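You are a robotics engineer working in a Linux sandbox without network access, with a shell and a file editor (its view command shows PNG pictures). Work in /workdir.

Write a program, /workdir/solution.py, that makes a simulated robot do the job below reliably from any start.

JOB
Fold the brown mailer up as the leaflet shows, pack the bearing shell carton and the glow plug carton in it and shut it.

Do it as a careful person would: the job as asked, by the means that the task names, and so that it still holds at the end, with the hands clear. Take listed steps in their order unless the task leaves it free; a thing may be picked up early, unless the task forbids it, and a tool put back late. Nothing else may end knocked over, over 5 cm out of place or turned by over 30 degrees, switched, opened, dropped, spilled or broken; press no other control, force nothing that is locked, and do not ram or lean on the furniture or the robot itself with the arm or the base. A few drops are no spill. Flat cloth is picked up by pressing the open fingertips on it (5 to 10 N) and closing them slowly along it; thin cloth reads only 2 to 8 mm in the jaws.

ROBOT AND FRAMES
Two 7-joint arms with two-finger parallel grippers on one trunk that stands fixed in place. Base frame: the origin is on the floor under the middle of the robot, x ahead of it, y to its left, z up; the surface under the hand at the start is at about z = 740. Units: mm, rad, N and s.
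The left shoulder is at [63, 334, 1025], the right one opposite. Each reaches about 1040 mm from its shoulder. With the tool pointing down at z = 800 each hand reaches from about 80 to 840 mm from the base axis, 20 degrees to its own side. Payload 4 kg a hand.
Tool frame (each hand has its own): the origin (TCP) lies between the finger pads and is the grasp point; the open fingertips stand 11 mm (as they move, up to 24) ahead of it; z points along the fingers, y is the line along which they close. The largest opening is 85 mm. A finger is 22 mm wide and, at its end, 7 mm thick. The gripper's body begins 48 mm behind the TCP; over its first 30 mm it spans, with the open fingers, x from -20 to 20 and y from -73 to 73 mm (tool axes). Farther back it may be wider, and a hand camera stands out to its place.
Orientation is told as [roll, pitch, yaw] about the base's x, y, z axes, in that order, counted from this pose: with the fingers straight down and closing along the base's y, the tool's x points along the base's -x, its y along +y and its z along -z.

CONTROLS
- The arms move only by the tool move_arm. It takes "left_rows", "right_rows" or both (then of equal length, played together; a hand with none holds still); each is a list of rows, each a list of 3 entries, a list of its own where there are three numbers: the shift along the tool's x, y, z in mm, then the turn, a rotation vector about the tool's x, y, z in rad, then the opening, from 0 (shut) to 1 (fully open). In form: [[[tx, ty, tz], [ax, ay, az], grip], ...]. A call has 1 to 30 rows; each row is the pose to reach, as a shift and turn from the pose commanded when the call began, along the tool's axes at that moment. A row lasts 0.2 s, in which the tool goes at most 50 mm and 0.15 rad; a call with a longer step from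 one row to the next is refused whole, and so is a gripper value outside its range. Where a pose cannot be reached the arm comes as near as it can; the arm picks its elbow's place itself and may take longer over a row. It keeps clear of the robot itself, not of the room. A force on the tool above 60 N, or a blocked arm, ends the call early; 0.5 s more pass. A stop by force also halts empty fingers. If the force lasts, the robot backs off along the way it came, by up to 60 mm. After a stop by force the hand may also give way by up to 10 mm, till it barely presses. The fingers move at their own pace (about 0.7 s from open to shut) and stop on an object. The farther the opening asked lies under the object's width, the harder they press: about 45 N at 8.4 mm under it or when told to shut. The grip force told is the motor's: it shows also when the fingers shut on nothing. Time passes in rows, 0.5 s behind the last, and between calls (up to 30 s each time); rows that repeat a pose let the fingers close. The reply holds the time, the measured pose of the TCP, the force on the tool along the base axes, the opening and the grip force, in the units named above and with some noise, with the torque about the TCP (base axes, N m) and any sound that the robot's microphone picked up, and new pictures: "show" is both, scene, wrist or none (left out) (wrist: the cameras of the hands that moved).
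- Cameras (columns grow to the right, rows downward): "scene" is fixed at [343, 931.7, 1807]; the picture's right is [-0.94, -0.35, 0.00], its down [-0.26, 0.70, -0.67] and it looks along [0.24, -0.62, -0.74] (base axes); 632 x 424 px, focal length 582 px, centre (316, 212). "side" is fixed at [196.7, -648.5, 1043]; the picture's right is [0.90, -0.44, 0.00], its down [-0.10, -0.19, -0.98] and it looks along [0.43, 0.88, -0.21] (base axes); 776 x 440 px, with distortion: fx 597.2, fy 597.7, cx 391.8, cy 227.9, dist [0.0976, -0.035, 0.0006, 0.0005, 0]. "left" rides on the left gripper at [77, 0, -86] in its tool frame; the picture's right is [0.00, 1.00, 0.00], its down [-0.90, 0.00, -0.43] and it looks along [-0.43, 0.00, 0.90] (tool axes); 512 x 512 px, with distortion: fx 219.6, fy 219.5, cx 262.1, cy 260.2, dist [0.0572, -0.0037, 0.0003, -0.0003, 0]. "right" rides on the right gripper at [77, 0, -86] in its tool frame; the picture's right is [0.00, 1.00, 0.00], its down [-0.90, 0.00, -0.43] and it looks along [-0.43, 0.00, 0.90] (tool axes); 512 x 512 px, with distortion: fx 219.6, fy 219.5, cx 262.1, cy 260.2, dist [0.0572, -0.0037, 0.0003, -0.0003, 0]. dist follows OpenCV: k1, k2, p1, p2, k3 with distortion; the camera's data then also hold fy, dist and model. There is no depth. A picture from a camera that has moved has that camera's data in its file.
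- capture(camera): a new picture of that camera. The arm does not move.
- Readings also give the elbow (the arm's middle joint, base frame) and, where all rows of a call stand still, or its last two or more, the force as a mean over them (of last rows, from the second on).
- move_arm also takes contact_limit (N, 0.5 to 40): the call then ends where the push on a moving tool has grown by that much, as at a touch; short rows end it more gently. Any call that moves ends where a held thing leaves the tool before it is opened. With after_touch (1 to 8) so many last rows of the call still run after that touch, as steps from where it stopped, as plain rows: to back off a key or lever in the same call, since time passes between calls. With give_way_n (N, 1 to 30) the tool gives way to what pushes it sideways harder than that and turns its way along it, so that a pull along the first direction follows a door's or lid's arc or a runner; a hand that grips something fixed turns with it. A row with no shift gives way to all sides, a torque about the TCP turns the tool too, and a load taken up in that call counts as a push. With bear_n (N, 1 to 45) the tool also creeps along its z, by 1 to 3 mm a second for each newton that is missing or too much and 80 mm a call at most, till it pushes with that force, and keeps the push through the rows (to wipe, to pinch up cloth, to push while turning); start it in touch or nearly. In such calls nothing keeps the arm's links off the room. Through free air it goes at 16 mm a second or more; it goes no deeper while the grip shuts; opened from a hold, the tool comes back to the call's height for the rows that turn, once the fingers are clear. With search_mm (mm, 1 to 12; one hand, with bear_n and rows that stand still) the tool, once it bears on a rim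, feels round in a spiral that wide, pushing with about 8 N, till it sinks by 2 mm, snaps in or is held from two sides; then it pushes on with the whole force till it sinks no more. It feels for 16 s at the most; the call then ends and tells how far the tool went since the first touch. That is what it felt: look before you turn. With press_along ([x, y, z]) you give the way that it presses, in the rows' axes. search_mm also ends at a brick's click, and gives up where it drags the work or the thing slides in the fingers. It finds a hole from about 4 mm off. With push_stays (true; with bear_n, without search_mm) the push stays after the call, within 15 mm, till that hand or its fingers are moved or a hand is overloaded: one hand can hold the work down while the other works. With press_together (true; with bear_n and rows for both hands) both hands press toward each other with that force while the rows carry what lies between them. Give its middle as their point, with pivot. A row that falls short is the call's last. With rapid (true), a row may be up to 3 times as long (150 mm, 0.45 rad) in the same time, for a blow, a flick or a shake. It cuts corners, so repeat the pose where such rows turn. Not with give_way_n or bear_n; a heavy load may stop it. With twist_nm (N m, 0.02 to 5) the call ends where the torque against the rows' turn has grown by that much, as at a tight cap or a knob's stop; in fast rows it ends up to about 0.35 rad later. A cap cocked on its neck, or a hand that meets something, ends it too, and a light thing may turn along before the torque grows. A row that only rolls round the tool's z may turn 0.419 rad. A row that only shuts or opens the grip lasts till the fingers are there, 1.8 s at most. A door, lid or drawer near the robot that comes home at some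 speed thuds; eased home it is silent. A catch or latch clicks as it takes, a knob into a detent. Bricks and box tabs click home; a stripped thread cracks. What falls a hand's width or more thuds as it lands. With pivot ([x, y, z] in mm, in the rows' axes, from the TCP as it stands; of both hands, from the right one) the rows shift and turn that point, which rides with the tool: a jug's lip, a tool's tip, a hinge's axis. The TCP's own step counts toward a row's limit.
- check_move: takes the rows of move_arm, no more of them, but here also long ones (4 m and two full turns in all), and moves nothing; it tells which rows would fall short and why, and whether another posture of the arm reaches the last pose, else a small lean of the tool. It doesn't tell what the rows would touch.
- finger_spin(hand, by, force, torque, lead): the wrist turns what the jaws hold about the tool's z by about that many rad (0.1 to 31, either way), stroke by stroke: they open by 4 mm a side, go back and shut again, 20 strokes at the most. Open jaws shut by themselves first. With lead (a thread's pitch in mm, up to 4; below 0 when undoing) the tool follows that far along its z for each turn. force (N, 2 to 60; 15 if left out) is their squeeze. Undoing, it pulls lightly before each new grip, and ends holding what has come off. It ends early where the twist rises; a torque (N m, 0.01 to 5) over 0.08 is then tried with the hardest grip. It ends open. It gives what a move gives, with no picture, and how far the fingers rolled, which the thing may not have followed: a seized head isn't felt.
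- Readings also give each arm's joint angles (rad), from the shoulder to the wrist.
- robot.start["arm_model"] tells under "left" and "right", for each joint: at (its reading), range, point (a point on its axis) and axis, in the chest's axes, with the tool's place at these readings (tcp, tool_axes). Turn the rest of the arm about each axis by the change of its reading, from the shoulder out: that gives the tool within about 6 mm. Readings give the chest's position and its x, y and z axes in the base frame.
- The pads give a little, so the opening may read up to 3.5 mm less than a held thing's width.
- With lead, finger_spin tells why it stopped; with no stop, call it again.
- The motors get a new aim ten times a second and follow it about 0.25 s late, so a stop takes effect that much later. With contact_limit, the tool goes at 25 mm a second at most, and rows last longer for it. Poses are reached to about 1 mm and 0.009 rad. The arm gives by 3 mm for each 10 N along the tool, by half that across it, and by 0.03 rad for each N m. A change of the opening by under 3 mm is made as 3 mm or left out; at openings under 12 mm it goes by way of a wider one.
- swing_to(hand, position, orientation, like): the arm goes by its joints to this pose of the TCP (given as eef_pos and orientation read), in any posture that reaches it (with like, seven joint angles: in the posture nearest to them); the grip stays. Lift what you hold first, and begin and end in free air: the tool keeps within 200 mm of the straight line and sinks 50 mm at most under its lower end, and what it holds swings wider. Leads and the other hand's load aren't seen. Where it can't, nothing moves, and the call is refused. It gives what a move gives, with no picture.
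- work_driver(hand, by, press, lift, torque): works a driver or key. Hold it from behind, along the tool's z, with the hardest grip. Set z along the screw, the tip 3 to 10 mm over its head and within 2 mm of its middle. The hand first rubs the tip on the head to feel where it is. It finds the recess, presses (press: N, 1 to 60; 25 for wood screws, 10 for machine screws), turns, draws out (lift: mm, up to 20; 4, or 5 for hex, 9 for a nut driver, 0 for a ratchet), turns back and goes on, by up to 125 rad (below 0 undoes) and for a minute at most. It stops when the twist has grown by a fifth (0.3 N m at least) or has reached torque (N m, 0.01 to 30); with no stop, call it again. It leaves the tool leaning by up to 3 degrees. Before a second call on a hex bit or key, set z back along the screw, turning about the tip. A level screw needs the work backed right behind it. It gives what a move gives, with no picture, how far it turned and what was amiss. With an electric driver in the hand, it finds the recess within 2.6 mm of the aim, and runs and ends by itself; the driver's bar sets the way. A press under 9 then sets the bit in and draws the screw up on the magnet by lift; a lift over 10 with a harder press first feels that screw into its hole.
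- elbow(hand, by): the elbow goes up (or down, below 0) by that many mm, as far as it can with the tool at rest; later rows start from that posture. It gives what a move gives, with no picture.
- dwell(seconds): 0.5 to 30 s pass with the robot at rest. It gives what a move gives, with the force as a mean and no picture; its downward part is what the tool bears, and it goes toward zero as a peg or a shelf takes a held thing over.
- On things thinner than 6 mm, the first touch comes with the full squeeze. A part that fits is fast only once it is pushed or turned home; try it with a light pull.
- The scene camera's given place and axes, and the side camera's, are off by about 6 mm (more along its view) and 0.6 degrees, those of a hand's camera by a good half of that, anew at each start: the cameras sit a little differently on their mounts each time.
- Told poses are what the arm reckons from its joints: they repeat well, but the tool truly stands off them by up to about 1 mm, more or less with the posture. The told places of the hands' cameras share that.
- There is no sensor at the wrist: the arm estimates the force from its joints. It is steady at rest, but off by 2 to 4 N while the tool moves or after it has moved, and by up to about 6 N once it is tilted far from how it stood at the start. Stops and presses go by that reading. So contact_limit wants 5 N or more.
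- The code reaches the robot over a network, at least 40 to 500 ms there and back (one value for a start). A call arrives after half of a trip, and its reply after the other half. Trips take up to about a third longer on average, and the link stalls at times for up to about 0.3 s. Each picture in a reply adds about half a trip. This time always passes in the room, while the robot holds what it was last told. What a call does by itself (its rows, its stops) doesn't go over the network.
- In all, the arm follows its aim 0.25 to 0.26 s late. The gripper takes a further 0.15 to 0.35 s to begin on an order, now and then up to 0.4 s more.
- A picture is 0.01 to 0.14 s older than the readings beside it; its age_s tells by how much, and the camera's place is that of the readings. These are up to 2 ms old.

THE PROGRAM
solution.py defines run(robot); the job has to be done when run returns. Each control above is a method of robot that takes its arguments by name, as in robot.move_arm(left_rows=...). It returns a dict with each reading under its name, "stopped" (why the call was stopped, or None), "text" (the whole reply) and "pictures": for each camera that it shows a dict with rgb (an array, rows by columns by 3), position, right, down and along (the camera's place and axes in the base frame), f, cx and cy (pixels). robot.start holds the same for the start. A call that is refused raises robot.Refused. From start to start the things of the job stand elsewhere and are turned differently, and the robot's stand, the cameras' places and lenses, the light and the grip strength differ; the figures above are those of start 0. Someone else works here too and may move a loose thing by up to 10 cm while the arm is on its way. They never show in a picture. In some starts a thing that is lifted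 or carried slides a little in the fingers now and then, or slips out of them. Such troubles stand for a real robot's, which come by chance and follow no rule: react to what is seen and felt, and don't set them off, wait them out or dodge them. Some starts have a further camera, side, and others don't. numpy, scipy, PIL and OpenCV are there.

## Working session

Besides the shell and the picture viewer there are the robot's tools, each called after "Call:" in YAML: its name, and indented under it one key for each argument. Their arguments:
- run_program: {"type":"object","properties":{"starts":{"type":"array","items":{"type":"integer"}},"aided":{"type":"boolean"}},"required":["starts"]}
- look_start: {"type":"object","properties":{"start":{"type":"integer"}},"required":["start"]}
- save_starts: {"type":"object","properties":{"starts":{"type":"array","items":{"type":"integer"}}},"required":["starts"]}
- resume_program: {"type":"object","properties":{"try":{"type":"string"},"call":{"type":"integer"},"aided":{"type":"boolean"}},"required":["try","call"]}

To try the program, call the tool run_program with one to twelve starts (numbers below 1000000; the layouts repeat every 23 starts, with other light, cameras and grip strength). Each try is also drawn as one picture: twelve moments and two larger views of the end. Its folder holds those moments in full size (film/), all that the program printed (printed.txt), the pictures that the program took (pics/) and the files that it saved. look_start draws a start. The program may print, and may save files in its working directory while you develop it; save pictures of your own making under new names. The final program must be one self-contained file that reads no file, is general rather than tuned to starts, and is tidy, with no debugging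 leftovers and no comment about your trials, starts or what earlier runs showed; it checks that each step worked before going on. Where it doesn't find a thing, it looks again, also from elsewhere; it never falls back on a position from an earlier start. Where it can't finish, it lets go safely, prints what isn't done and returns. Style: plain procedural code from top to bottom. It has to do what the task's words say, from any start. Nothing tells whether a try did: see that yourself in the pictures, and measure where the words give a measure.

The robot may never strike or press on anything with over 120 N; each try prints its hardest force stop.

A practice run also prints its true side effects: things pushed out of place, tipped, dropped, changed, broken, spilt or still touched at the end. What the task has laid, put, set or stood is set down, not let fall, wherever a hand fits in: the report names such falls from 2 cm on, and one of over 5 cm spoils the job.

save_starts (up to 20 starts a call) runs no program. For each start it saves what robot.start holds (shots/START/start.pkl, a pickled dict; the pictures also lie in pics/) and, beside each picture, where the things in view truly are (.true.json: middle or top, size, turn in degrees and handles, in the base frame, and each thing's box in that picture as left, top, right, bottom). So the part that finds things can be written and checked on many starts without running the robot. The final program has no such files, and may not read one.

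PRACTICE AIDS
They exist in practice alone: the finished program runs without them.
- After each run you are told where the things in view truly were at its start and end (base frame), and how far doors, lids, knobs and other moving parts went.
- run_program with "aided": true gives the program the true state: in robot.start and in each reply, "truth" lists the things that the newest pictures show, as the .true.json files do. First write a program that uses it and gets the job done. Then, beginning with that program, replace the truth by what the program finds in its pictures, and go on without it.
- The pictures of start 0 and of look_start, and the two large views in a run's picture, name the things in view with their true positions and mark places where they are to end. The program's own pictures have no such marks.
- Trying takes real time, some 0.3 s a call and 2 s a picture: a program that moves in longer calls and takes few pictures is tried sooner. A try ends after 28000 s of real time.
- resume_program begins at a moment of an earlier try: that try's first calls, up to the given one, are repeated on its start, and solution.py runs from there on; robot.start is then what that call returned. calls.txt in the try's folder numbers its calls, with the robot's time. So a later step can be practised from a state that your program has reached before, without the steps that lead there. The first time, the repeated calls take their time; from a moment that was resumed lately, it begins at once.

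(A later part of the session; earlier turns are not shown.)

```bash
cd /workdir && sed -n 1,520p solution.py
```

```text
"""Fold the brown mailer, pack the bearing shell carton and the glow plug carton in it and shut it.

The mailer is a hinged model of its blank, fitted to the hand cameras' pictures after every step. One hand holds
it while the other folds. Folded card springs back, so each crease is bent past its place and held there a while.

Lengths are in mm and angles in degrees, joint angles in rad. A pose is (position, tool axes) or (position, tool
axes, grip). A side s is 1 on the left and -1 on the right.
"""
import math

import cv2
import numpy as np
from scipy.optimize import least_squares
from scipy.spatial.transform import Rotation

UP = np.array([0.0, 0.0, 1.0])
EX, EY = np.array([1.0, 0.0, 0.0]), np.array([0.0, 1.0, 0.0])
TOOL_DOWN = np.diag([-1.0, 1.0, -1.0])
WRIST = 309.0                        # wrist centre behind the TCP
SIDE = {'left': 1, 'right': -1}
HAND = {1: 'left', -1: 'right'}

state = {}                           # the robot, its last readings and what is known of the scene


class Trouble(Exception):
    """A step could not be done."""


# ---------------------------------------------------------------- geometry

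def unit(v):
    v = np.asarray(v, float)
    return v / np.linalg.norm(v)


def turn(axis, degrees):
    return cv2.Rodrigues(unit(axis) * math.radians(degrees))[0]


def sind(degrees):
    return math.sin(math.radians(degrees))


def cosd(degrees):
    return math.cos(math.radians(degrees))


def axes(fingers, camera):
    """Tool axes with the fingers along one direction and the camera side toward another."""
    z = unit(fingers)
    y = unit(np.cross(z, camera))
    return np.column_stack([np.cross(y, z), y, z])


def reach_of_tips(grip):
    """How far the fingertips stand ahead of the TCP at this opening."""
    return math.sqrt(57.5 ** 2 - (42.5 * grip - 5.5) ** 2) - 33.0


def between(start, keys, step=45.0, swing=0.14):
    """Evenly spaced poses from start through the key poses; the grip goes along where both ends name one."""
    poses = []
    for end in keys:
        spin = Rotation.from_matrix(start[1].T @ end[1]).as_rotvec()
        n = max(1, math.ceil(max(np.linalg.norm(end[0] - start[0]) / step, np.linalg.norm(spin) / swing)))
        for k in range(1, n + 1):
            poses.append((start[0] + (end[0] - start[0]) * k / n,
                          start[1] @ Rotation.from_rotvec(spin * k / n).as_matrix(),
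                          *[a + (b - a) * k / n for a, b in zip(start[2:] or end[2:], end[2:])]))
        start = end
    return poses


def shifted(pose, by):
    return (pose[0] + np.asarray(by, float), *pose[1:])


def drawn_back(pose, by):
    return shifted(pose, -by * pose[1][:, 2])


# ---------------------------------------------------------------- arm postures

def chain(hand, q):
    """Tool place, tool axes, joint points and joint axes for a batch of joint angles."""
    model = state['robot'].start['arm_model'][hand]
    R = np.tile(np.eye(3), (len(q), 1, 1))
    t = np.tile(np.array(state['robot'].start['chest position'], float), (len(q), 1))
    points, hinges = [], []
    for j in range(7):
        axis, point = unit(model['axis'][j]), np.array(model['point'][j])
        points.append(R @ point + t)
        hinges.append(R @ axis)
        R = R @ Rotation.from_rotvec(np.outer(q[:, j] - model['at'][j], axis)).as_matrix()
        t = points[-1] - R @ point
    return (R @ np.array(model['tcp']) + t, R @ np.array(model['tool_axes']).T,
            np.stack(points, 1), np.stack(hinges, 1))


def follow(hand, q, pose, rounds, free=np.ones(7)):
    """Least-motion joint steps toward a pose, as the arm takes them."""
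    for _ in range(rounds):
        tcp, R, points, hinges = chain(hand, q)
        error = np.hstack([(pose[0] - tcp) / 400, Rotation.from_matrix(pose[1] @ R.transpose(0, 2, 1)).as_rotvec()])
        Jt = np.concatenate([np.cross(hinges, tcp[:, None] - points) / 400, hinges], 2) * free[:, None]
        step = (Jt @ np.linalg.solve(Jt.transpose(0, 2, 1) @ Jt + 1e-4 * np.eye(6), error[..., None]))[..., 0]
        q = q + step * np.minimum(1, 0.35 / (np.abs(step).max(1, keepdims=True) + 1e-9))
    return q, np.linalg.norm(error, axis=1) * 400, points


def along_links(points):
    """Points along upper arm, forearm and wrist."""
    k = np.linspace(0, 1, 6)[:, None]
    return np.concatenate([points[:, None, a] * (1 - k) + points[:, None, b] * k
                           for a, b in ((1, 3), (3, 5), (5, 6))], 1)


def postures_for(hand, pose):
    """Joint angles that reach the pose, with various elbows and both ways of the wrist."""
    seeds = np.array([[0.4 * elbow, 0.5, elbow, 1.4, roll, bend, spin]
                      for elbow in np.linspace(-2.4, 1.2, 19)
                      for roll, bend in ((0, 1.2), (3, -1.2), (1.5, 1), (-1.5, 1), (1.5, -1), (-1.5, -1))
                      for spin in (0, 3)])
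    q, error, _ = follow(hand, seeds, pose, 40, np.array([1.0, 1, 0, 1, 1, 1, 1]))
    q = (q + math.pi) % (2 * math.pi) - math.pi
    q = q[(error < 1) & (q[:, 1] > 0)]
    return q[np.unique(q.round(1), axis=0, return_index=True)[1]]


def rest_pose(hand, R):
    """Where a hand waits and changes its posture: high up on its own side."""
    return np.array([400.0, 300.0 * SIDE[hand], 1430.0]) + WRIST * R[:, 2], R


def rank_postures(hand, keys, other_angles=None):
    """Postures at rest, by the leeway (about rad) that they keep along the key poses: leeway, posture, last posture."""
    low, high = np.array(state['robot'].start['arm_model'][hand]['range']).T
    other = HAND[-SIDE[hand]]
    other_angles = state['last'][other + '_joint angles'] if other_angles is None else other_angles
    other_links = along_links(chain(other, np.array([other_angles]))[2])[0]
    rest = rest_pose(hand, keys[0][1])
    q = at_rest = postures_for(hand, rest)
    leeway, inward, poses = np.full(len(q), 0.5), np.zeros(len(q)), between(rest, keys, 30, 0.1)
    for pose in poses:
        q, error, points = follow(hand, q, pose, 3)
        links = along_links(points)
        apart = np.linalg.norm(links[:, :, None] - other_links, axis=3).min((1, 2))
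        leeway = np.min([leeway, np.minimum(q - low, high - q).min(1), 0.6 - error / 3,
                         0.05 + 0.6 * np.abs(q[:, 5]), (apart - 110) / 200, (points[:, 3, 2] - 980) / 200,
                         (np.hypot(links[..., 0] + 20, links[..., 1]).min(1) - 100) / 200], 0)
        inward += -SIDE[hand] * points[:, 3, 1] / len(poses)
    swing = np.abs(at_rest - state['last'][hand + '_joint angles']).max(1)
    return [(leeway[k], at_rest[k], q[k]) for k in np.argsort(inward / 3000 + swing / 80 - np.minimum(leeway, 0.25))]


# ---------------------------------------------------------------- moving

def keep(reply):
    state['last'] = reply
    state['clicks'] = state.get('clicks', 0) + sum(line.count('click') for line in reply['text'].split('\n')
                                                   if line.startswith('heard'))
    return reply


def pose_of(hand):
    last = state['last']
    return (np.array(last[hand + '_eef_pos'], float),
            Rotation.from_euler('xyz', last[hand + '_orientation']).as_matrix() @ TOOL_DOWN)


def force_on(hand):
    return np.array(state['last'][hand + '_force'], float)


def wait(seconds):
    return keep(state['robot'].dwell(seconds=seconds))


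def play_hands(paths, loaded=False, **how):
    """Run equally long lists of poses as rows. Returns whether an arm was stopped.

    Rows count from the pose last commanded. In free air that is taken to be the measured one; an arm that
    is loaded stands off it, so there the last aim is used."""
    for first in range(0, len(next(iter(paths.values()))), 30):
        rows = {}
        for hand, poses in paths.items():
            p, R = state[hand + ' aim'] if loaded or first else pose_of(hand)
            rows[hand + '_rows'] = []
            for pose in poses[first:first + 30]:
                state[hand + ' aim'] = pose[:2]
                if len(pose) > 2:
                    state[hand + ' grip'] = float(pose[2])
                rows[hand + '_rows'].append([(R.T @ (pose[0] - p)).tolist(),
                                             Rotation.from_matrix(R.T @ pose[1]).as_rotvec().tolist(),
                                             state[hand + ' grip']])
        if keep(state['robot'].move_arm(**rows, **how))['stopped']:
            for hand in paths:
                state[hand + ' aim'] = pose_of(hand)
            return True
    return False


def play(hand, poses, grip=None, **how):
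    return play_hands({hand: poses if grip is None else [(*pose[:2], grip) for pose in poses]}, **how)


def move(hand, keys, grip=None, step=40.0, swing=0.11, **how):
    start = state[hand + ' aim'] if how.get('loaded') else pose_of(hand)
    return play(hand, between(start, keys, step, swing), grip, **how)


def move_freely(hand, keys, grip=None, **how):
    """A move on which nothing should be met."""
    if move(hand, keys, grip, **how):
        raise Trouble('the %s hand was stopped on its way' % hand)


def set_grip(hand, grip):
    play(hand, [state[hand + ' aim']] * 5, grip, loaded=True)


def gap_of(hand):
    return state['last'][hand + '_finger_gap']


def swing_to(hand, pose, posture):
    try:
        return keep(state['robot'].swing_to(hand=hand, position=pose[0].tolist(), like=posture.tolist(),
                                            orientation=Rotation.from_matrix(pose[1] @ TOOL_DOWN).as_euler('xyz').tolist()))
    except state['robot'].Refused:
        return None


def take_posture(hand, keys):
    """At rest, take the posture that suits these key poses best, if need be by way of another; go to the first pose."""
    rest, ranking = rest_pose(hand, keys[0][1]), rank_postures(hand, keys)
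    if not swing_to(hand, rest, ranking[0][1]):
        if not any(swing_to(hand, rest, posture) for _, posture, _ in ranking[1:]):
            raise Trouble('the %s arm finds no way into a new posture' % hand)
        swing_to(hand, rest, ranking[0][1])
    move_freely(hand, keys[:1])


def go_to_rest(hand, *ways):
    """Leave by these shifts, one after the other, and go to the rest pose."""
    for way in ways:
        move(hand, [shifted(pose_of(hand), way)], step=25)
    move(hand, [rest_pose(hand, pose_of(hand)[1])])


# ---------------------------------------------------------------- the mailer
# Its own frame: X toward the lid, Y to the left, z up from the table. Outlines are those of the flat blank.

def both_halves(half):
    return [(x, -y) for x, y in half[::-1]] + half


def panel_table():
    """name: (parent, a point on its crease, the crease's axis, outline); parents come first."""
    panels = {'base': (None, (0, 0), EX, both_halves([(64, 103), (-64, 103)])),
              'front': ('base', (-64, 0), EY, both_halves([(-64, 99.5), (-131.5, 99.5), (-131.5, 10), (-124, 7), (-121, 1)])),
              'back': ('base', (64, 0), -EY, both_halves([(132, 99.5), (64, 99.5)])),
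              'lid': ('back', (132, 0), -EY, both_halves([(255, 91.5), (132, 91.5)])),
              'flap': ('lid', (255, 0), -EY, both_halves([(314.5, 62), (312.5, 73), (304.5, 84), (291, 87), (255, 87)]))}
    for s in (1, -1):
        ear = [(67, 99.5), (128, 99.5), (126, 134), (113.5, 158), (71, 158), (67, 154)]
        for name, parent, y, outline in (
                ('front ear', 'front', 99.5, [(-x, y) for x, y in ear]),
                ('back ear', 'back', 99.5, ear),
                ('outer', 'base', 103, [(-64, 103), (64, 103), (64, 171), (-64, 171)]),
                ('top', ('outer', s), 171, [(-60, 171), (60, 171), (60, 178), (-60, 178)]),
                ('inner', ('top', s), 178, [(-60, 178), (60, 178), (57, 243), (-57, 243)]),
                ('wing', 'lid', 91.5, [(135, 91.5), (247, 91.5), (228, 149), (187.5, 149), (167, 138), (151, 125),
                                       (141, 113), (136, 100)])):
            panels[name, s] = (parent, (0, s * y), s * EX, [(x, s * y) for x, y in outline])
    return panels


PANELS = panel_table()
HINGES = list(PANELS)[1:]
CORNERS = np.array([[*corner, 1.5] for panel in PANELS.values() for corner in panel[3]])
CORNER_PANEL = np.array([number for number, panel in enumerate(PANELS.values()) for _ in panel[3]])
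PANEL_MIDDLE = np.array([CORNERS[CORNER_PANEL == number].mean(0) for number in range(len(PANELS))])
EAR = {1: 'back ear', -1: 'front ear'}
MAP_ORIGIN = (150, 260)
TABLE_COLOUR = (-0.10, 0.14)         # log of red to green and of green to blue


def fold(angles):
    """For each panel the rotation and shift that take the flat blank to the folded one."""
    placed = {None: (np.eye(3), np.zeros(3))}
    for name, (parent, point, axis, _) in PANELS.items():
        R, t = placed[parent]
        bent, point = turn(axis, angles.get(name, 0.0)), np.array([*point, 1.5])
        placed[name] = (R @ bent, R @ (point - bent @ point) + t)
    return placed


def stands(hinge, degrees):
    return state['angles'][hinge] > degrees


def lid_slope():
    return state['angles']['back'] + state['angles']['lid']


def to_base(point):
    return state['mailer'][0] + state['mailer'][1] @ np.asarray(point, float)


def along(direction):
    return state['mailer'][1] @ np.asarray(direction, float)


def to_mailer(point):
    return state['mailer'][1].T @ (point - state['mailer'][0])


def slope(degrees):
    """The direction that rises so steeply toward the lid's side."""
    return np.array([cosd(degrees), 0, sind(degrees)])


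def tips(point, fingers, camera, grip=0.0, at=(0, 0)):
    """The pose that puts a spot of the fingertips' plane on a point given in the mailer's frame."""
    R = state['mailer'][1] @ axes(fingers, camera)
    return to_base(point) - R @ [at[0], at[1], reach_of_tips(grip)], R, grip


def finger(point, fingers, camera, toward, gap, skin=0.0):
    """The same for the inner edge of one fingertip, the one toward a direction; skin is counted outward from it."""
    sign = np.sign(axes(fingers, camera)[:, 1] @ toward)
    return tips(point, fingers, camera, gap / 85, (0, sign * (gap / 2 + skin)))


def tipped(pose, s, degrees, Y=160):
    """The pose once the mailer is tipped up on side s, about a line that far out on the other side."""
    Q, foot = turn(along(EX), s * degrees), to_base([0, -s * Y, 0])
    return (foot + Q @ (pose[0] - foot), Q @ pose[1], *pose[2:])


# Size, colour and place in the mailer (along Y) of what is packed.
CARTONS = {'bearing shell carton': dict(size=(105, 52, 20), colour='blue', Y=-28),
           'glow plug carton': dict(size=(100, 24, 22), colour='yellow', Y=45)}


# ---------------------------------------------------------------- pictures

def colour_logs(rgb):
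    logs = np.log(rgb + 4)
    return logs[..., 0] - logs[..., 1], logs[..., 1] - logs[..., 2]


def well_exposed(picture):
    """The colours of a picture, brightened if it is dark, and with the red of glaring card restored."""
    red, green, blue = np.moveaxis(picture['rgb'].astype(np.float32), 2, 0)
    red = np.where(red > 250, np.maximum(red, green * np.minimum(1.2, green / (blue + 1))), red)
    return np.dstack([red, green, blue]) * np.float32(max(1, 70 / green.mean()))


def white_balance(rgb):
    """Gains that take a camera's colour cast out, judged by the green of the table."""
    colours = np.stack(colour_logs(cv2.blur(rgb, (5, 5))[:300:2, ::2]), -1).reshape(-1, 2)
    table = np.array(TABLE_COLOUR)
    for radius in (0.11, 0.08, 0.06, 0.05, 0.04):
        near = np.linalg.norm(colours - table, axis=1) < radius
        table = np.median(colours[near], 0) if near.any() else table
    red, blue = TABLE_COLOUR - table
    return np.exp([red, 0, -blue]).astype(np.float32)


def ramp(value, zero, one):
    return np.clip((value - zero) / (one - zero), 0, 1)


def prepare(picture, hand):
    """A picture with maps of what is card, table and carton in it."""
    rgb = well_exposed(picture)
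    if hand + ' gains' not in state:
        state[hand + ' gains'] = white_balance(rgb)
    rgb = cv2.GaussianBlur(rgb, (0, 0), 0.9) * state[hand + ' gains']
    red, yellow = colour_logs(rgb)
    lit = ramp(rgb.max(2), 18, 40)
    card = ramp(red + yellow, 0.27, 0.4) * ramp(red, 0.02, 0.1) * ramp(yellow, 0.85, 0.7) * ramp(red - yellow, 0.2, 0.05) * lit
    table = ramp(red, -0.02, -0.06) * ramp(yellow, -0.02, 0.05) * lit
    return dict(picture, hand=hand, card=card, table=table, likely=card - table - 0.3 * (1 - card) * lit,
                signals=np.dstack([card, rgb @ np.float32([2, -1, -1]), rgb.mean(2) + 10]),
                blue=ramp(yellow, -0.12, -0.3) * lit, yellow=ramp(yellow, 0.62, 0.9) * ramp(red, 0.5, 0.4) * lit)


def camera_of(picture, mount=None):
    """Place and axes (rows) of the camera, corrected for how it sits on its mount."""
    mount = state[picture['hand'] + ' mount'] if mount is None else mount
    R = np.array([picture['right'], picture['down'], picture['along']])
    return picture['position'] + mount[:3] @ R, Rotation.from_rotvec(np.radians(mount[3:])).as_matrix() @ R


def project(picture, points, mount=None):
    """Pixels of points in the base frame; what is behind the camera or far aside lands outside of the picture."""
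    position, R = camera_of(picture, mount)
    local = (points - position) @ R.T
    x, y = (np.clip(local[..., k] / np.maximum(local[..., 2], 1), -2, 2) for k in (0, 1))
    k1, k2, p1, p2, k3 = picture.get('dist', np.zeros(5))
    r = x * x + y * y
    radial = 1 + r * (k1 + r * (k2 + r * k3))
    return np.stack([picture['cx'] + picture['f'] * (x * radial + 2 * p1 * x * y + p2 * (r + 2 * x * x)),
                     picture['cy'] + picture.get('fy', picture['f']) * (y * radial + 2 * p2 * x * y + p1 * (r + 2 * y * y))], -1)


def sample(image, pixels):
    """The image's values at pixels, given as rows of points; zero outside of it."""
    return cv2.remap(image, pixels.astype(np.float32), None, cv2.INTER_LINEAR)


# ---------------------------------------------------------------- seeing the mailer

def blank_map():
    """For each millimetre of the flat blank, the number of its panel, counted from 1."""
    numbers = np.zeros((520, 480), np.uint8)
    for number, panel in enumerate(PANELS.values(), 1):
        cv2.fillPoly(numbers, [np.int32((np.array(panel[3]) + MAP_ORIGIN) * 2)], number, shift=1)
    return numbers


def panel_at(flat):
    column, row = (np.clip(flat[..., k] + MAP_ORIGIN[k] + 0.5, 0, BLANK.shape[1 - k] - 1).astype(int) for k in (0, 1))
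    return BLANK[row, column]


def edge_table():
    """Short pieces of all cut edges and creases: panel numbers, flat middles and flat spans."""
    parents, pieces = [False] + [panel[0] for panel in PANELS.values()], []
    for number, (name, panel) in enumerate(PANELS.items()):
        outline = np.array(panel[3], float)
        for a, b in zip(outline, np.roll(outline, -1, 0)):
            n = round(np.linalg.norm(b - a) / 9)
            across = 1.5 * unit(b - a)[::-1] * [1, -1]
            for middle in (a + (b - a) * (k + 0.5) / n for k in range(n)):
                if name not in (parents[panel_at(middle + across)], parents[panel_at(middle - across)]):
                    pieces.append((number, [*middle, 1.5], [*(b - a) / n, 0]))
    return [np.array(column) for column in zip(*pieces)]


BLANK = blank_map()
EDGE_PANEL, EDGE_MIDDLE, EDGE_SPAN = edge_table()


def placed_panels(frame, angles):
    """Rotations and shifts that take the panels of the flat blank to their places in the base frame."""
    R, t = map(np.array, zip(*list(fold(angles).values())[1:]))
    return frame[1] @ R, t @ frame[1].T + frame[0]


def on_panels(panels, numbers, flat):
    return np.einsum('nij,nj->ni', panels[0][numbers], flat) + panels[1][numbers]


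def first_hit(panels, origin, targets):
    """For rays from origin through targets, the first panel met and how far it is (1 is at the target)."""
    start, ways = np.einsum('pji,pj->pi', panels[0], origin - panels[1]), (targets - origin) @ panels[0]
    far = (1.5 - start[:, None, 2]) / (ways[..., 2] + 1e-9)
    hit = panel_at(start[:, None, :2] + far[..., None] * ways[..., :2]) == np.arange(1, len(start) + 1)[:, None]
    far = np.where(hit & (far > 0), far, np.inf)
    return far.argmin(0), far.min(0)


def visible_edges(picture, panels):
    """The edge pieces that the picture should show, with normals that point to their far side."""
    origin = camera_of(picture)[0]
    middle = on_panels(panels, EDGE_PANEL, EDGE_MIDDLE)
    span, face = np.einsum('nij,nj->ni', panels[0][EDGE_PANEL], EDGE_SPAN), panels[0][EDGE_PANEL, :, 2]
    distance = np.linalg.norm(middle - origin, axis=1)
    across = np.cross(span, middle - origin)
    across /= np.linalg.norm(across, axis=1, keepdims=True)
    aside = across * (1.5 + 1.5 * distance[:, None] / picture['f'])
    panel, far = (part.reshape(3, -1) for part in first_hit(panels, origin, np.vstack([middle, middle + aside, middle - aside])))
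    far = np.minimum(far * distance, 5000) - distance
    way = np.where(far[1] > far[2], 1, -1)[:, None]
    facing = np.abs((face * (middle - origin)).sum(1)) / distance
    outline = far[1:].max(0) > 3000
    step = outline | (np.abs(far[1] - far[2]) * facing > 12)
    bent = np.abs((panels[0][panel[1], :, 2] * panels[0][panel[2], :, 2]).sum(1)) < 0.9
    flat = EDGE_MIDDLE + 1.5 * UP * way * step[:, None] * np.sign((face * across).sum(1, keepdims=True))
    middle = on_panels(panels, EDGE_PANEL, flat)
    pixels, ends, beside = project(picture, np.array([middle, middle + span, middle + way * across]))
    length = np.linalg.norm(ends - pixels, axis=1) + 1e-6
    normal = (ends - pixels)[:, ::-1] * [1, -1] / length[:, None]
    normal *= np.sign(((beside - pixels) * normal).sum(1, keepdims=True))
    shown = ((far[0] > -5) & (far[1:].min(0) < 3000) & (step | bent)
             & (pixels.min(1) > 6) & (pixels.max(1) < len(picture['rgb']) - 6))
    return dict(panel=EDGE_PANEL[shown], flat=flat[shown], pixels=pixels[shown], normal=normal[shown],
                length=np.minimum(length[shown], 12), outline=outline[shown])


def edge_strength(picture, edges, offsets):
    """How strongly the picture shows each edge piece at these offsets along its normal; about 1 is a clear edge."""
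    def signals(shift):
        pixels = edges['pixels'][:, None] + edges['normal'][:, None] * (offsets[:, None] + shift)
        lengthwise = (edges['normal'][:, ::-1] * [1, -1] * edges['length'][:, None] / 3)[:, None]
        return np.moveaxis(sum(sample(picture['signals'], pixels + k * lengthwise) for k in (-1, 0, 1)) / 3, -1, 0)

    inner, near, far, outer = signals(-3), signals(-1.2), signals(1.2), signals(3)
    bright = np.maximum(near[2], far[2]) + 1
    return np.where(edges['outline'][:, None], inner[0] * (1 - 0.7 * outer[0]) * (near[1] - far[1]) / bright / 0.25,
                    np.maximum(inner[0], outer[0]) * np.abs(near[2] - far[2]) / bright / 0.2)


def silhouette(picture, panels):
    mask = np.zeros(picture['card'].shape, np.uint8)
    corners = project(picture, on_panels(panels, CORNER_PANEL, CORNERS))
    for number in range(len(PANELS)):
        cv2.fillPoly(mask, [np.int32(corners[CORNER_PANEL == number] * 8)], 1, shift=3)
    return mask


def agreement(picture, frame, angles):
    """How well a folded blank explains the picture: edges that are there, and card where it should be."""
    panels = placed_panels(frame, angles)
    edges = visible_edges(picture, panels)
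```

```bash
cd /workdir && sed -n 520,980p solution.py
```

```text
    edges = visible_edges(picture, panels)
    covered = float(picture['likely'][silhouette(picture, panels) > 0].sum())
    if not len(edges['pixels']):
        return covered / 8
    strength = np.clip(edge_strength(picture, edges, np.array([-1.0, 0, 1])).max(1), 0, 1)
    return covered / 8 + (strength - np.where(edges['outline'], 0.35, 0.15)) @ edges['length']


def match_edges(picture, panels, reach):
    """The visible edge pieces, each with the pixel where the picture shows it and a weight."""
    edges = visible_edges(picture, panels)
    if not len(edges['pixels']):
        return dict(edges, found=edges['pixels'], weight=edges['length'], strength=edges['length'])
    offsets = np.linspace(-reach, reach, 6 * reach + 1)
    strength = edge_strength(picture, edges, offsets)
    best = (strength * (1 - 0.3 * (offsets / reach) ** 2)).argmax(1)
    peak = np.clip(strength[np.arange(len(best)), best], 0, 1)
    return dict(edges, found=edges['pixels'] + edges['normal'] * offsets[best, None], strength=peak,
                weight=ramp(peak, 0.3, 0.8) * np.sqrt(edges['length'] / 5) * np.where(edges['outline'], 1, 0.6))


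def edge_misses(picture, edges, panels, mount=None):
    pixels = project(picture, on_panels(panels, edges['panel'], edges['flat']), mount)
    return ((pixels - edges['found']) * edges['normal']).sum(1) * edges['weight']


def soft(misses):
    """Residuals whose squares grow only slowly for outliers."""
    return np.sign(misses) * np.sqrt(np.log1p(misses ** 2))


def moved(frame, x, y, yaw):
    return frame[0] + [x, y, 0], turn(UP, yaw) @ frame[1]


def moved_by(frame):
    """How far the corners of the base lie from where they were believed to be."""
    return np.linalg.norm(frame[0] - state['mailer'][0]) + 120 * np.linalg.norm(frame[1][:, 0] - along(EX))


def refine(picture, frame, angles, loose):
    """Fit the place, and each hinge within about the degrees that loose allows it, to the edges."""
    def model(v):
        return moved(frame, *v[:3]), {**angles, **{name: angles[name] + by for name, by in zip(loose, v[3:])}}

    v, leeway = np.zeros(3 + len(loose)), np.array([15, 15, 8, *loose.values()])
    for reach in (7, 4, 2):
        edges = match_edges(picture, placed_panels(*model(v)), reach)
        v = least_squares(lambda v: np.hstack([soft(edge_misses(picture, edges, placed_panels(*model(v))) * 3 / reach),
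                                               2 * v / leeway]), v, max_nfev=6).x
    return model(v)


def support(picture, frame, angles):
    """The share of the outline that is seen where it should be, and the share of the inside that is bare table."""
    panels = placed_panels(frame, angles)
    edges, inside = match_edges(picture, panels, 2), cv2.erode(silhouette(picture, panels), np.ones((5, 5))) > 0
    length = edges['length'] * edges['outline']
    return (edges['strength'] > 0.5) @ length / (length.sum() + 30), picture['table'][inside].sum() / (inside.sum() + 1)


def rough_places(pictures, angles, frames, count):
    """Of many frames, the few distinct ones that lay the most card on card."""
    panels = placed_panels((np.zeros(3), np.eye(3)), angles)
    spots = on_panels(panels, EDGE_PANEL[::5], 0.88 * EDGE_MIDDLE[::5] + 0.12 * PANEL_MIDDLE[EDGE_PANEL[::5]])
    points = np.array([spots @ R.T + p for p, R in frames])
    rating = sum(sample(cv2.blur(picture['likely'], (7, 7)), project(picture, points)).sum(1) for picture in pictures)
    best = []
    for _ in range(count):
        best.append(frames[rating.argmax()])
        rating[np.linalg.norm(points - points[rating.argmax()], axis=2).mean(1) < 25] = -np.inf
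    return best


def frames_round(frame, mm, mm_step, degrees, degree_step):
    shifts = np.arange(-mm, mm + 1, mm_step)
    turns = [turn(UP, yaw) @ frame[1] for yaw in np.arange(-degrees, degrees + 1, degree_step)]
    return [(frame[0] + [x, y, 0], R) for x in shifts for y in shifts for R in turns]


def scan_hinges(picture, frame, angles, names):
    """Try each of these hinges through its range and keep a new angle where the picture clearly speaks for it."""
    angles = dict(angles)
    for name in names:
        tries = np.r_[angles[name], np.arange(-28, 125, 4)]
        rating = np.array([agreement(picture, frame, {**angles, name: angle}) for angle in tries])
        angles[name] = tries[(rating - np.minimum(2 * np.abs(tries - angles[name]), 60)).argmax()]
    return angles


def calibrate(pictures):
    """From several views of the flat blank: its place, and how each camera sits on its mount."""
    frame, angles, v = state['mailer'], state['angles'], np.zeros(15)
    leeway = np.array([50, 50, 20] + [3, 3, 8, 0.35, 0.35, 0.35] * 2)

    def mount(v, hand):
        return v[3:9] if hand == 'left' else v[9:]

    def misses(v):
        panels = placed_panels(moved(frame, *v[:3]), angles)
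        return np.hstack([soft(edge_misses(picture, edges, panels, mount(v, picture['hand'])) * 4 / reach)
                          for picture, edges in zip(pictures, found)] + [2 * v / leeway])

    for reach in (12, 8, 4, 2, 2):
        found = [match_edges(picture, placed_panels(state['mailer'], angles), reach) for picture in pictures]
        v = least_squares(misses, v, x_scale=leeway, max_nfev=12).x
        state.update({hand + ' mount': mount(v, hand) for hand in SIDE}, mailer=moved(frame, *v[:3]))


def is_seen(picture, frame, angles):
    outline, bare = support(picture, frame, angles)
    return outline > 0.5 and bare < 0.03


def loose_hinges():
    """By how many degrees the hinges may have changed since the last look."""
    return {**{name: 4 for name in ('front', 'back', 'lid', 'flap') if state['angles'][name] > 8 or name == 'lid'},
            **{name: 15 for name in state['expected']}}


def fit_mailer(picture):
    """Place and folds that suit the picture best: moved or not, and with the last folds made, half made or not made."""
    def rated(frame, angles, bonus):
        frame, angles = refine(picture, frame, angles, loose_hinges())
        return agreement(picture, frame, angles) + bonus + 60 * (moved_by(frame) < 8), frame, angles, bonus

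    old, fits = state['angles'], []
    for part in (1, 0.5, 0) if state['expected'] else (1,):
        angles = {**old, **{name: old[name] + part * (new - old[name]) for name, new in state['expected'].items()}}
        frames = [state['mailer'], *rough_places([picture], angles, frames_round(state['mailer'], 120, 20, 40, 10), 3)]
        frames = [rough_places([picture], angles, frames_round(frame, 18, 6, 6, 3), 1)[0] for frame in frames]
        fits += [rated(frame, angles, 60 * (part == 1)) for frame in (state['mailer'], *frames)]
    for mm in (20, 8):
        _, frame, angles, bonus = max(fits, key=lambda fit: fit[0])
        fits += [rated(moved(frame, x, y, 0), angles, bonus) for x, y in ((mm, 0), (-mm, 0), (0, mm), (0, -mm))]
    _, frame, angles, _ = max(fits, key=lambda fit: fit[0])
    return refine(picture, frame, scan_hinges(picture, frame, angles, state['expected']), loose_hinges())


# ---------------------------------------------------------------- seeing the table and the cartons

PLAN = np.stack(np.meshgrid(np.arange(100, 1000, 2.0), np.arange(-800, 800, 2.0)), -1)


def from_above(picture, what, z):
    """One of the picture's maps, laid onto a plan of the level at that height."""
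    return sample(picture[what], project(picture, np.dstack([PLAN, np.full(PLAN.shape[:2], z)])))


def carton_tops(picture, colour, size):
    """Patches of that colour that may be the top of such a box, each with how much speaks against it."""
    top = (from_above(picture, colour, state['table'] + size[2]) > 0.5).astype(np.uint8)
    for outline in cv2.findContours(cv2.morphologyEx(top, cv2.MORPH_CLOSE, np.ones((5, 5))),
                                    cv2.RETR_EXTERNAL, cv2.CHAIN_APPROX_NONE)[0]:
        points = PLAN[outline[:, 0, 1], outline[:, 0, 0]].astype(np.float32)
        centre, sides, yaw = cv2.minAreaRect(points)
        if cv2.contourArea(points) > 0.65 * sides[0] * sides[1]:
            yaw += 90 * (sides[1] > sides[0])
            ways = turn(UP, yaw)[:2, :2]
            sight = np.array([*centre, state['table']]) - camera_of(picture)[0]
            walls = sight[:2] @ ways * size[2] / -sight[2]          # how wide its walls show beside the top
            excess = np.sort(sides)[::-1] + 2 - size[:2]
            shown = np.clip(excess, 0, np.abs(walls))
            yield (np.abs((excess - shown) / [25, 12]).max() + 0.3 * np.linalg.norm(walls) / size[2],
                   dict(centre=centre + ways @ (shown * np.sign(walls) / 2), yaw=yaw, size=size))


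def find_carton(pictures, name):
    """Centre, turn and size of a carton that lies flat or stands on its edge; None if it is not seen."""
    length, width, height = CARTONS[name]['size']
    tops = [(doubt + unlikely, carton) for picture in pictures
            for size, unlikely in (((length, width, height), 0), ((length, height, width), 0.4))
            for doubt, carton in carton_tops(picture, CARTONS[name]['colour'], size)]
    return min([(1, None), *tops], key=lambda top: top[0])[1]


# ---------------------------------------------------------------- looking

def view(target, fingers, camera, distance):
    """An open hand that has the target in the middle of what its camera sees past the fingers."""
    R = axes(fingers, camera)
    return target - R @ [35, 0, distance], R, 1.0


def take_picture(hand):
    wait(0.5)
    return prepare(state['robot'].capture(camera=hand)['pictures'][hand], hand)


def picture_from(s, pose):
    take_posture(HAND[s], [pose])
    picture = take_picture(HAND[s])
    go_to_rest(HAND[s])
    return picture


def overview(s, x=470, y=230):
    return picture_from(s, view(np.array([x, s * y, state['table']]), -UP, s * EY, 420))


def side_view(s, way):
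    """A view of the mailer from side s; further ways look from other places."""
    ahead, aside, distance = ((0.1, 0.7, 320), (0.3, 0.35, 360), (-0.1, 0.3, 420))[way]
    return picture_from(s, view(to_base([10, 0, 70]), along([ahead, -s * aside, -1]), along(s * EY), distance))


def free_side():
    return -state['holder'] if state['holder'] else 1 if to_base([-400, 0, 0])[1] < 0 else -1


def look_at_mailer(s=0):
    """Measure the mailer's place and folds. Look again where it has moved, and from elsewhere where it is not seen."""
    s, misses = s or free_side(), 0
    for _ in range(6):
        picture = side_view(s, misses % 3)
        frame, angles = fit_mailer(picture)
        if not is_seen(picture, frame, angles):
            misses += 1
            s = -s if misses == 3 and not state['holder'] else s
        elif moved_by(frame) > 40:
            state['mailer'] = frame
        else:
            state.update(mailer=frame, angles=angles, expected={})
            return
    raise Trouble('the mailer cannot be made out')


def check_place(hand):
    """A last look from where the hand is, to see that the mailer still lies where it did."""
    picture = take_picture(hand)
    frame, angles = fit_mailer(picture)
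    if moved_by(frame) > 16 or support(picture, frame, angles)[1] > 0.1:
        raise Trouble('the mailer has been moved')


def see_carton(name, pictures):
    carton = find_carton(pictures, name)
    state[name] = carton or dict(state[name], astray=True)
    return carton


def look_for_carton(name):
    """Look from above at the place where the carton was last, then over both halves of the table."""
    x, y = state[name]['centre']
    s = 1 if y > 0 else -1
    for place in ((s, min(x, 600), abs(y)), (s, 470, 230), (-s, 470, 230), (s, 560, 420), (-s, 560, 420)):
        if see_carton(name, [overview(*place)]):
            return
    raise Trouble('the %s cannot be found' % name)


# ---------------------------------------------------------------- the survey

def bare_table(pictures):
    return np.max([from_above(picture, 'table', state['table']) for picture in pictures], 0) > 0.5


def free_spot(bare, wanted):
    """The spot nearest to the wanted one that has bare table all round it."""
    room = 2 * cv2.distanceTransform(cv2.medianBlur(bare.astype(np.uint8), 5), cv2.DIST_L2, 3)
    cost = np.linalg.norm((PLAN - wanted) * [1, 2], axis=2) + 10 * np.maximum(0, 85 - room)
    return PLAN.reshape(-1, 2)[cost.argmin()]


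def feel_table(s, spot):
    hand, R = HAND[s], axes(-UP, s * EY)
    touch = np.array([*spot, state['table'] + reach_of_tips(0)]), R, 0.0
    take_posture(hand, [shifted(touch, 200 * UP), touch])
    move_freely(hand, [shifted(touch, 50 * UP)])
    if not move(hand, [shifted(touch, -50 * UP)], step=5, contact_limit=8):
        raise Trouble('the table was not felt')
    state['table'] = pose_of(hand)[0][2] - reach_of_tips(0)
    go_to_rest(hand, 30 * UP, 150 * UP)


def survey():
    """Find the table's edge and height, room to work, the blank and the cartons; calibrate the cameras on the blank."""
    state.update({hand + ' mount': np.zeros(6) for hand in SIDE})
    pictures = [overview(1), overview(-1)]
    bare = bare_table(pictures)
    edge = PLAN[0, (bare.mean(0) > 0.4 * bare.mean(0).max()).argmax(), 0]
    state['ahead'] = np.interp(edge, [210, 310, 360, 460], [360, 420, 430, 515])
    feel_table(-1, free_spot(bare, [edge + 120, -400]))
    state['mailer'] = np.array([520, 80, state['table']]), np.eye(3)
    for search in ((300, 30, 180, 10), (24, 6, 8, 2)):
        state['mailer'] = rough_places(pictures, state['angles'], frames_round(state['mailer'], *search), 1)[0]
    for s in (1, -1):
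        pictures += [picture_from(s, view(to_base([60, 0, 0]), fingers, camera, 360))
                     for fingers, camera in (([0.1, -s * 0.7, -1], s * EY), ([0.45, -s * 0.1, -1], -EX))]
    calibrate(pictures)
    if not all(is_seen(picture, state['mailer'], state['angles']) for picture in pictures):
        raise Trouble('the blank cannot be made out')
    bare = bare_table(pictures)
    for name in CARTONS:
        state[name] = dict(centre=np.array([edge + 150, 450 * np.sign(CARTONS[name]['Y'])]))
        if not see_carton(name, pictures):
            look_for_carton(name)
        bare |= np.linalg.norm(PLAN - state[name]['centre'], axis=2) < 75
    state['spots'] = {s: free_spot(bare, [np.clip(480, edge + 100, edge + 150), 15 + s * 475]) for s in (1, -1)}
    state['surveyed'] = True


# ---------------------------------------------------------------- holding the mailer

def work_place(x, y, yaw):
    """A place for the mailer; it lies farther off than x where the table's edge asks for that."""
    return np.array([max(x, state['ahead']), y, state['table']]), turn(UP, yaw)


def place_for(s, rear=False):
    """Where the hand of side s reaches its half of the mailer and keeps clear of what stands at the table's back."""
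    if s > 0:
        return work_place(410, -25, -14)
    return work_place(410, 135, -14) if rear else work_place(460, 80, np.interp(state['ahead'], [380, 470], [-5, 5]))


def flat_place():
    """Where the left hand can lead the lid over from the flat."""
    return work_place(0, 0, np.interp(state['ahead'], [470, 515], [-7, 0]))


def carried(pose, place):
    """The pose of a hand on the mailer once the mailer has been brought to that place."""
    Q = place[1] @ state['mailer'][1].T
    return place[0] + Q @ (pose[0] - state['mailer'][0]), Q @ pose[1]


def front_grasp(s, angle):
    """Fingers of the hand of side s shut on the front wall, which stands at that angle."""
    wall, depth = slope(180 - angle), 38 if state['packed'] else 30
    return tips(np.array([-64, s * 45, 1.5]) + depth * wall, -(cosd(10) * wall + sind(10) * s * EY), s * EY)


def leaning(pose, degrees):
    """The pose of the holding hand once it has bent the front wall in by that much more."""
    Q, crease = turn(along(EY), degrees), to_base([-64, 0, 1.5])
    return crease + Q @ (pose[0] - crease), Q @ pose[1]


def pinches(hand):
    return 1.2 < gap_of(hand) < 8


def check_pinch(hand, what):
    if not pinches(hand):
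        raise Trouble('%s is not between the fingers' % what)


def take_front_wall(s, place):
    hand, angle = HAND[s], state['angles']['front']
    grasp, there = front_grasp(s, angle), carried(front_grasp(s, 88), place)
    above = (*drawn_back(grasp, 65)[:2], 0.5)
    take_posture(hand, [shifted(above, 150 * UP), above, grasp, there, (there[0], there[1] @ turn(EY, 11)),
                        (there[0], turn(place[1] @ EY, -18) @ there[1])])
    move_freely(hand, [shifted(above, 30 * UP)])
    check_place(hand)
    move_freely(hand, [drawn_back(grasp, 50)], 0.5)
    move_freely(hand, [grasp], 0.5, step=10, contact_limit=10)
    set_grip(hand, 0)
    check_pinch(hand, 'the front wall')
    state['holder'], state['hold'] = s, leaning(grasp, 88 - angle)
    state['angles']['front'] = 88


def let_go(s):
    """Open a hand that pinches card and take it away."""
    hand = HAND[s]
    set_grip(hand, 0.4)
    if state['holder'] == s:
        state['holder'] = 0
    go_to_rest(hand, -70 * pose_of(hand)[1][:, 2], 130 * UP)


def hold_at(s, place):
    """Have the hand of side s hold the mailer by its front wall at that place."""
    if state['holder'] == -s:
        let_go(-s)
        look_at_mailer(s)
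    fresh = not state['holder']
    if fresh:
        take_front_wall(s, place)
    for _ in range(3):
        there = carried(state['hold'], place)
        if not fresh and np.linalg.norm(there[0] - state['hold'][0]) < 12 and along(EX) @ place[1][:, 0] > cosd(5):
            return
        insist(HAND[s], [there], step=10, swing=0.04)
        check_pinch(HAND[s], 'the front wall')
        state['mailer'], state['hold'], fresh = place, there, False
        look_at_mailer()
        if np.linalg.norm(front_grasp(s, 88)[0] - there[0]) > 20:
            raise Trouble('the front wall is held at the wrong place')


def hold_to(pose):
    hand = HAND[state['holder']]
    insist(hand, [pose], step=6, swing=0.03)
    check_pinch(hand, 'the front wall')


def insist(hand, poses, **how):
    """Go on along the poses even where card giving way between the fingers is taken for a lost load."""
    for _ in range(5):
        if not move(hand, poses, loaded=True, **how) or 'left the tool' not in state['last']['stopped']:
            return
        poses = poses[np.argmin([np.linalg.norm(pose[0] - pose_of(hand)[0]) for pose in poses]):]


def press(hand, pose, newtons, drag=(0, 0, 0)):
    """Set the fingertips down and keep pressing; drag is a sideways preload on what they press."""
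    move_freely(hand, [shifted(pose, 10 * UP)])
    if not move(hand, [shifted(pose, -8 * UP)], step=5, contact_limit=6):
        raise Trouble('there is nothing under the fingers')
    idle = force_on(hand)
    how = dict(bear_n=newtons + idle[2], push_stays=True, press_along=(pose[1].T @ -UP).tolist())
    play(hand, [pose_of(hand)] * 7, **how)
    for _ in range(3):
        miss = (along(drag) + force_on(hand) - idle) * [1, 1, 0]
        if np.linalg.norm(miss) < 2.5:
            break
        play(hand, [shifted(pose_of(hand), miss * k / 8) for k in (1, 2, 3, 4, 4)], **how)


# ---------------------------------------------------------------- walls and ears

def on_base(s):
    return tips([36, s * 10, 3], [-sind(10), 0, -cosd(10)], EX, 1.0, (11, 0))


def before_front_wall(s, X, z, lean=0.0, aside=0.0):
    """Shut fingers with their flat side toward the lid; they may lean back, and aside to their own side."""
    return tips([X, s * 25, z], [sind(lean), -s * sind(aside), -cosd(lean)], -slope(lean), 0, (-11, 0))


def front_sweep(s, aside):
    """The fingers' way from behind the half-raised front wall to where it is bent far in."""
    poses = [before_front_wall(s, -100, 56, 0, aside / 2), before_front_wall(s, -80, 56, 0, aside)]
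    for angle in (90, *np.linspace(100, 143, 6)):
        X, _, z = [-64, 0, 1.5] + np.interp(angle, [90, 100], [50, 45]) * slope(180 - angle) + 1.5 * slope(270 - angle)
        poses.append(before_front_wall(s, X, z, min(20, angle / 2 - 40), aside))
    return poses


def lift_front_edge(s, angle):
    """Push against the cut edge of the front wall, toward its crease, and take the edge up by friction."""
    hand, start = HAND[s], before_front_wall(s, -72 - 68 * cosd(angle), 0)
    move_freely(hand, [shifted(start, 10 * UP)])
    move(hand, [shifted(start, -8 * UP)], step=5, contact_limit=6)
    push = 20 - force_on(hand) @ along(EX)
    if not move(hand, [shifted(pose_of(hand), along([16, 0, 0.5]))], step=3, contact_limit=7):
        raise Trouble('the front edge was not met')
    R = start[1]
    play(hand, [pose_of(hand)] * 4, bear_n=push, press_along=(R.T @ along(slope(-angle))).tolist())
    for low in np.arange(angle, 50, 10):
        p = pose_of(hand)[0] - 68 * along(slope(180 - low))
        arc = np.linspace(low, low + 10, 8 if low == angle else 4)[1:]
        play(hand, [(p + 68 * along(slope(180 - a)), R) for a in arc],
             bear_n=push, press_along=(R.T @ along(slope(-low - 10))).tolist())


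def fold_front_wall():
    """One hand pins the base; the other lifts the wall and bends it so far that it springs back upright."""
```

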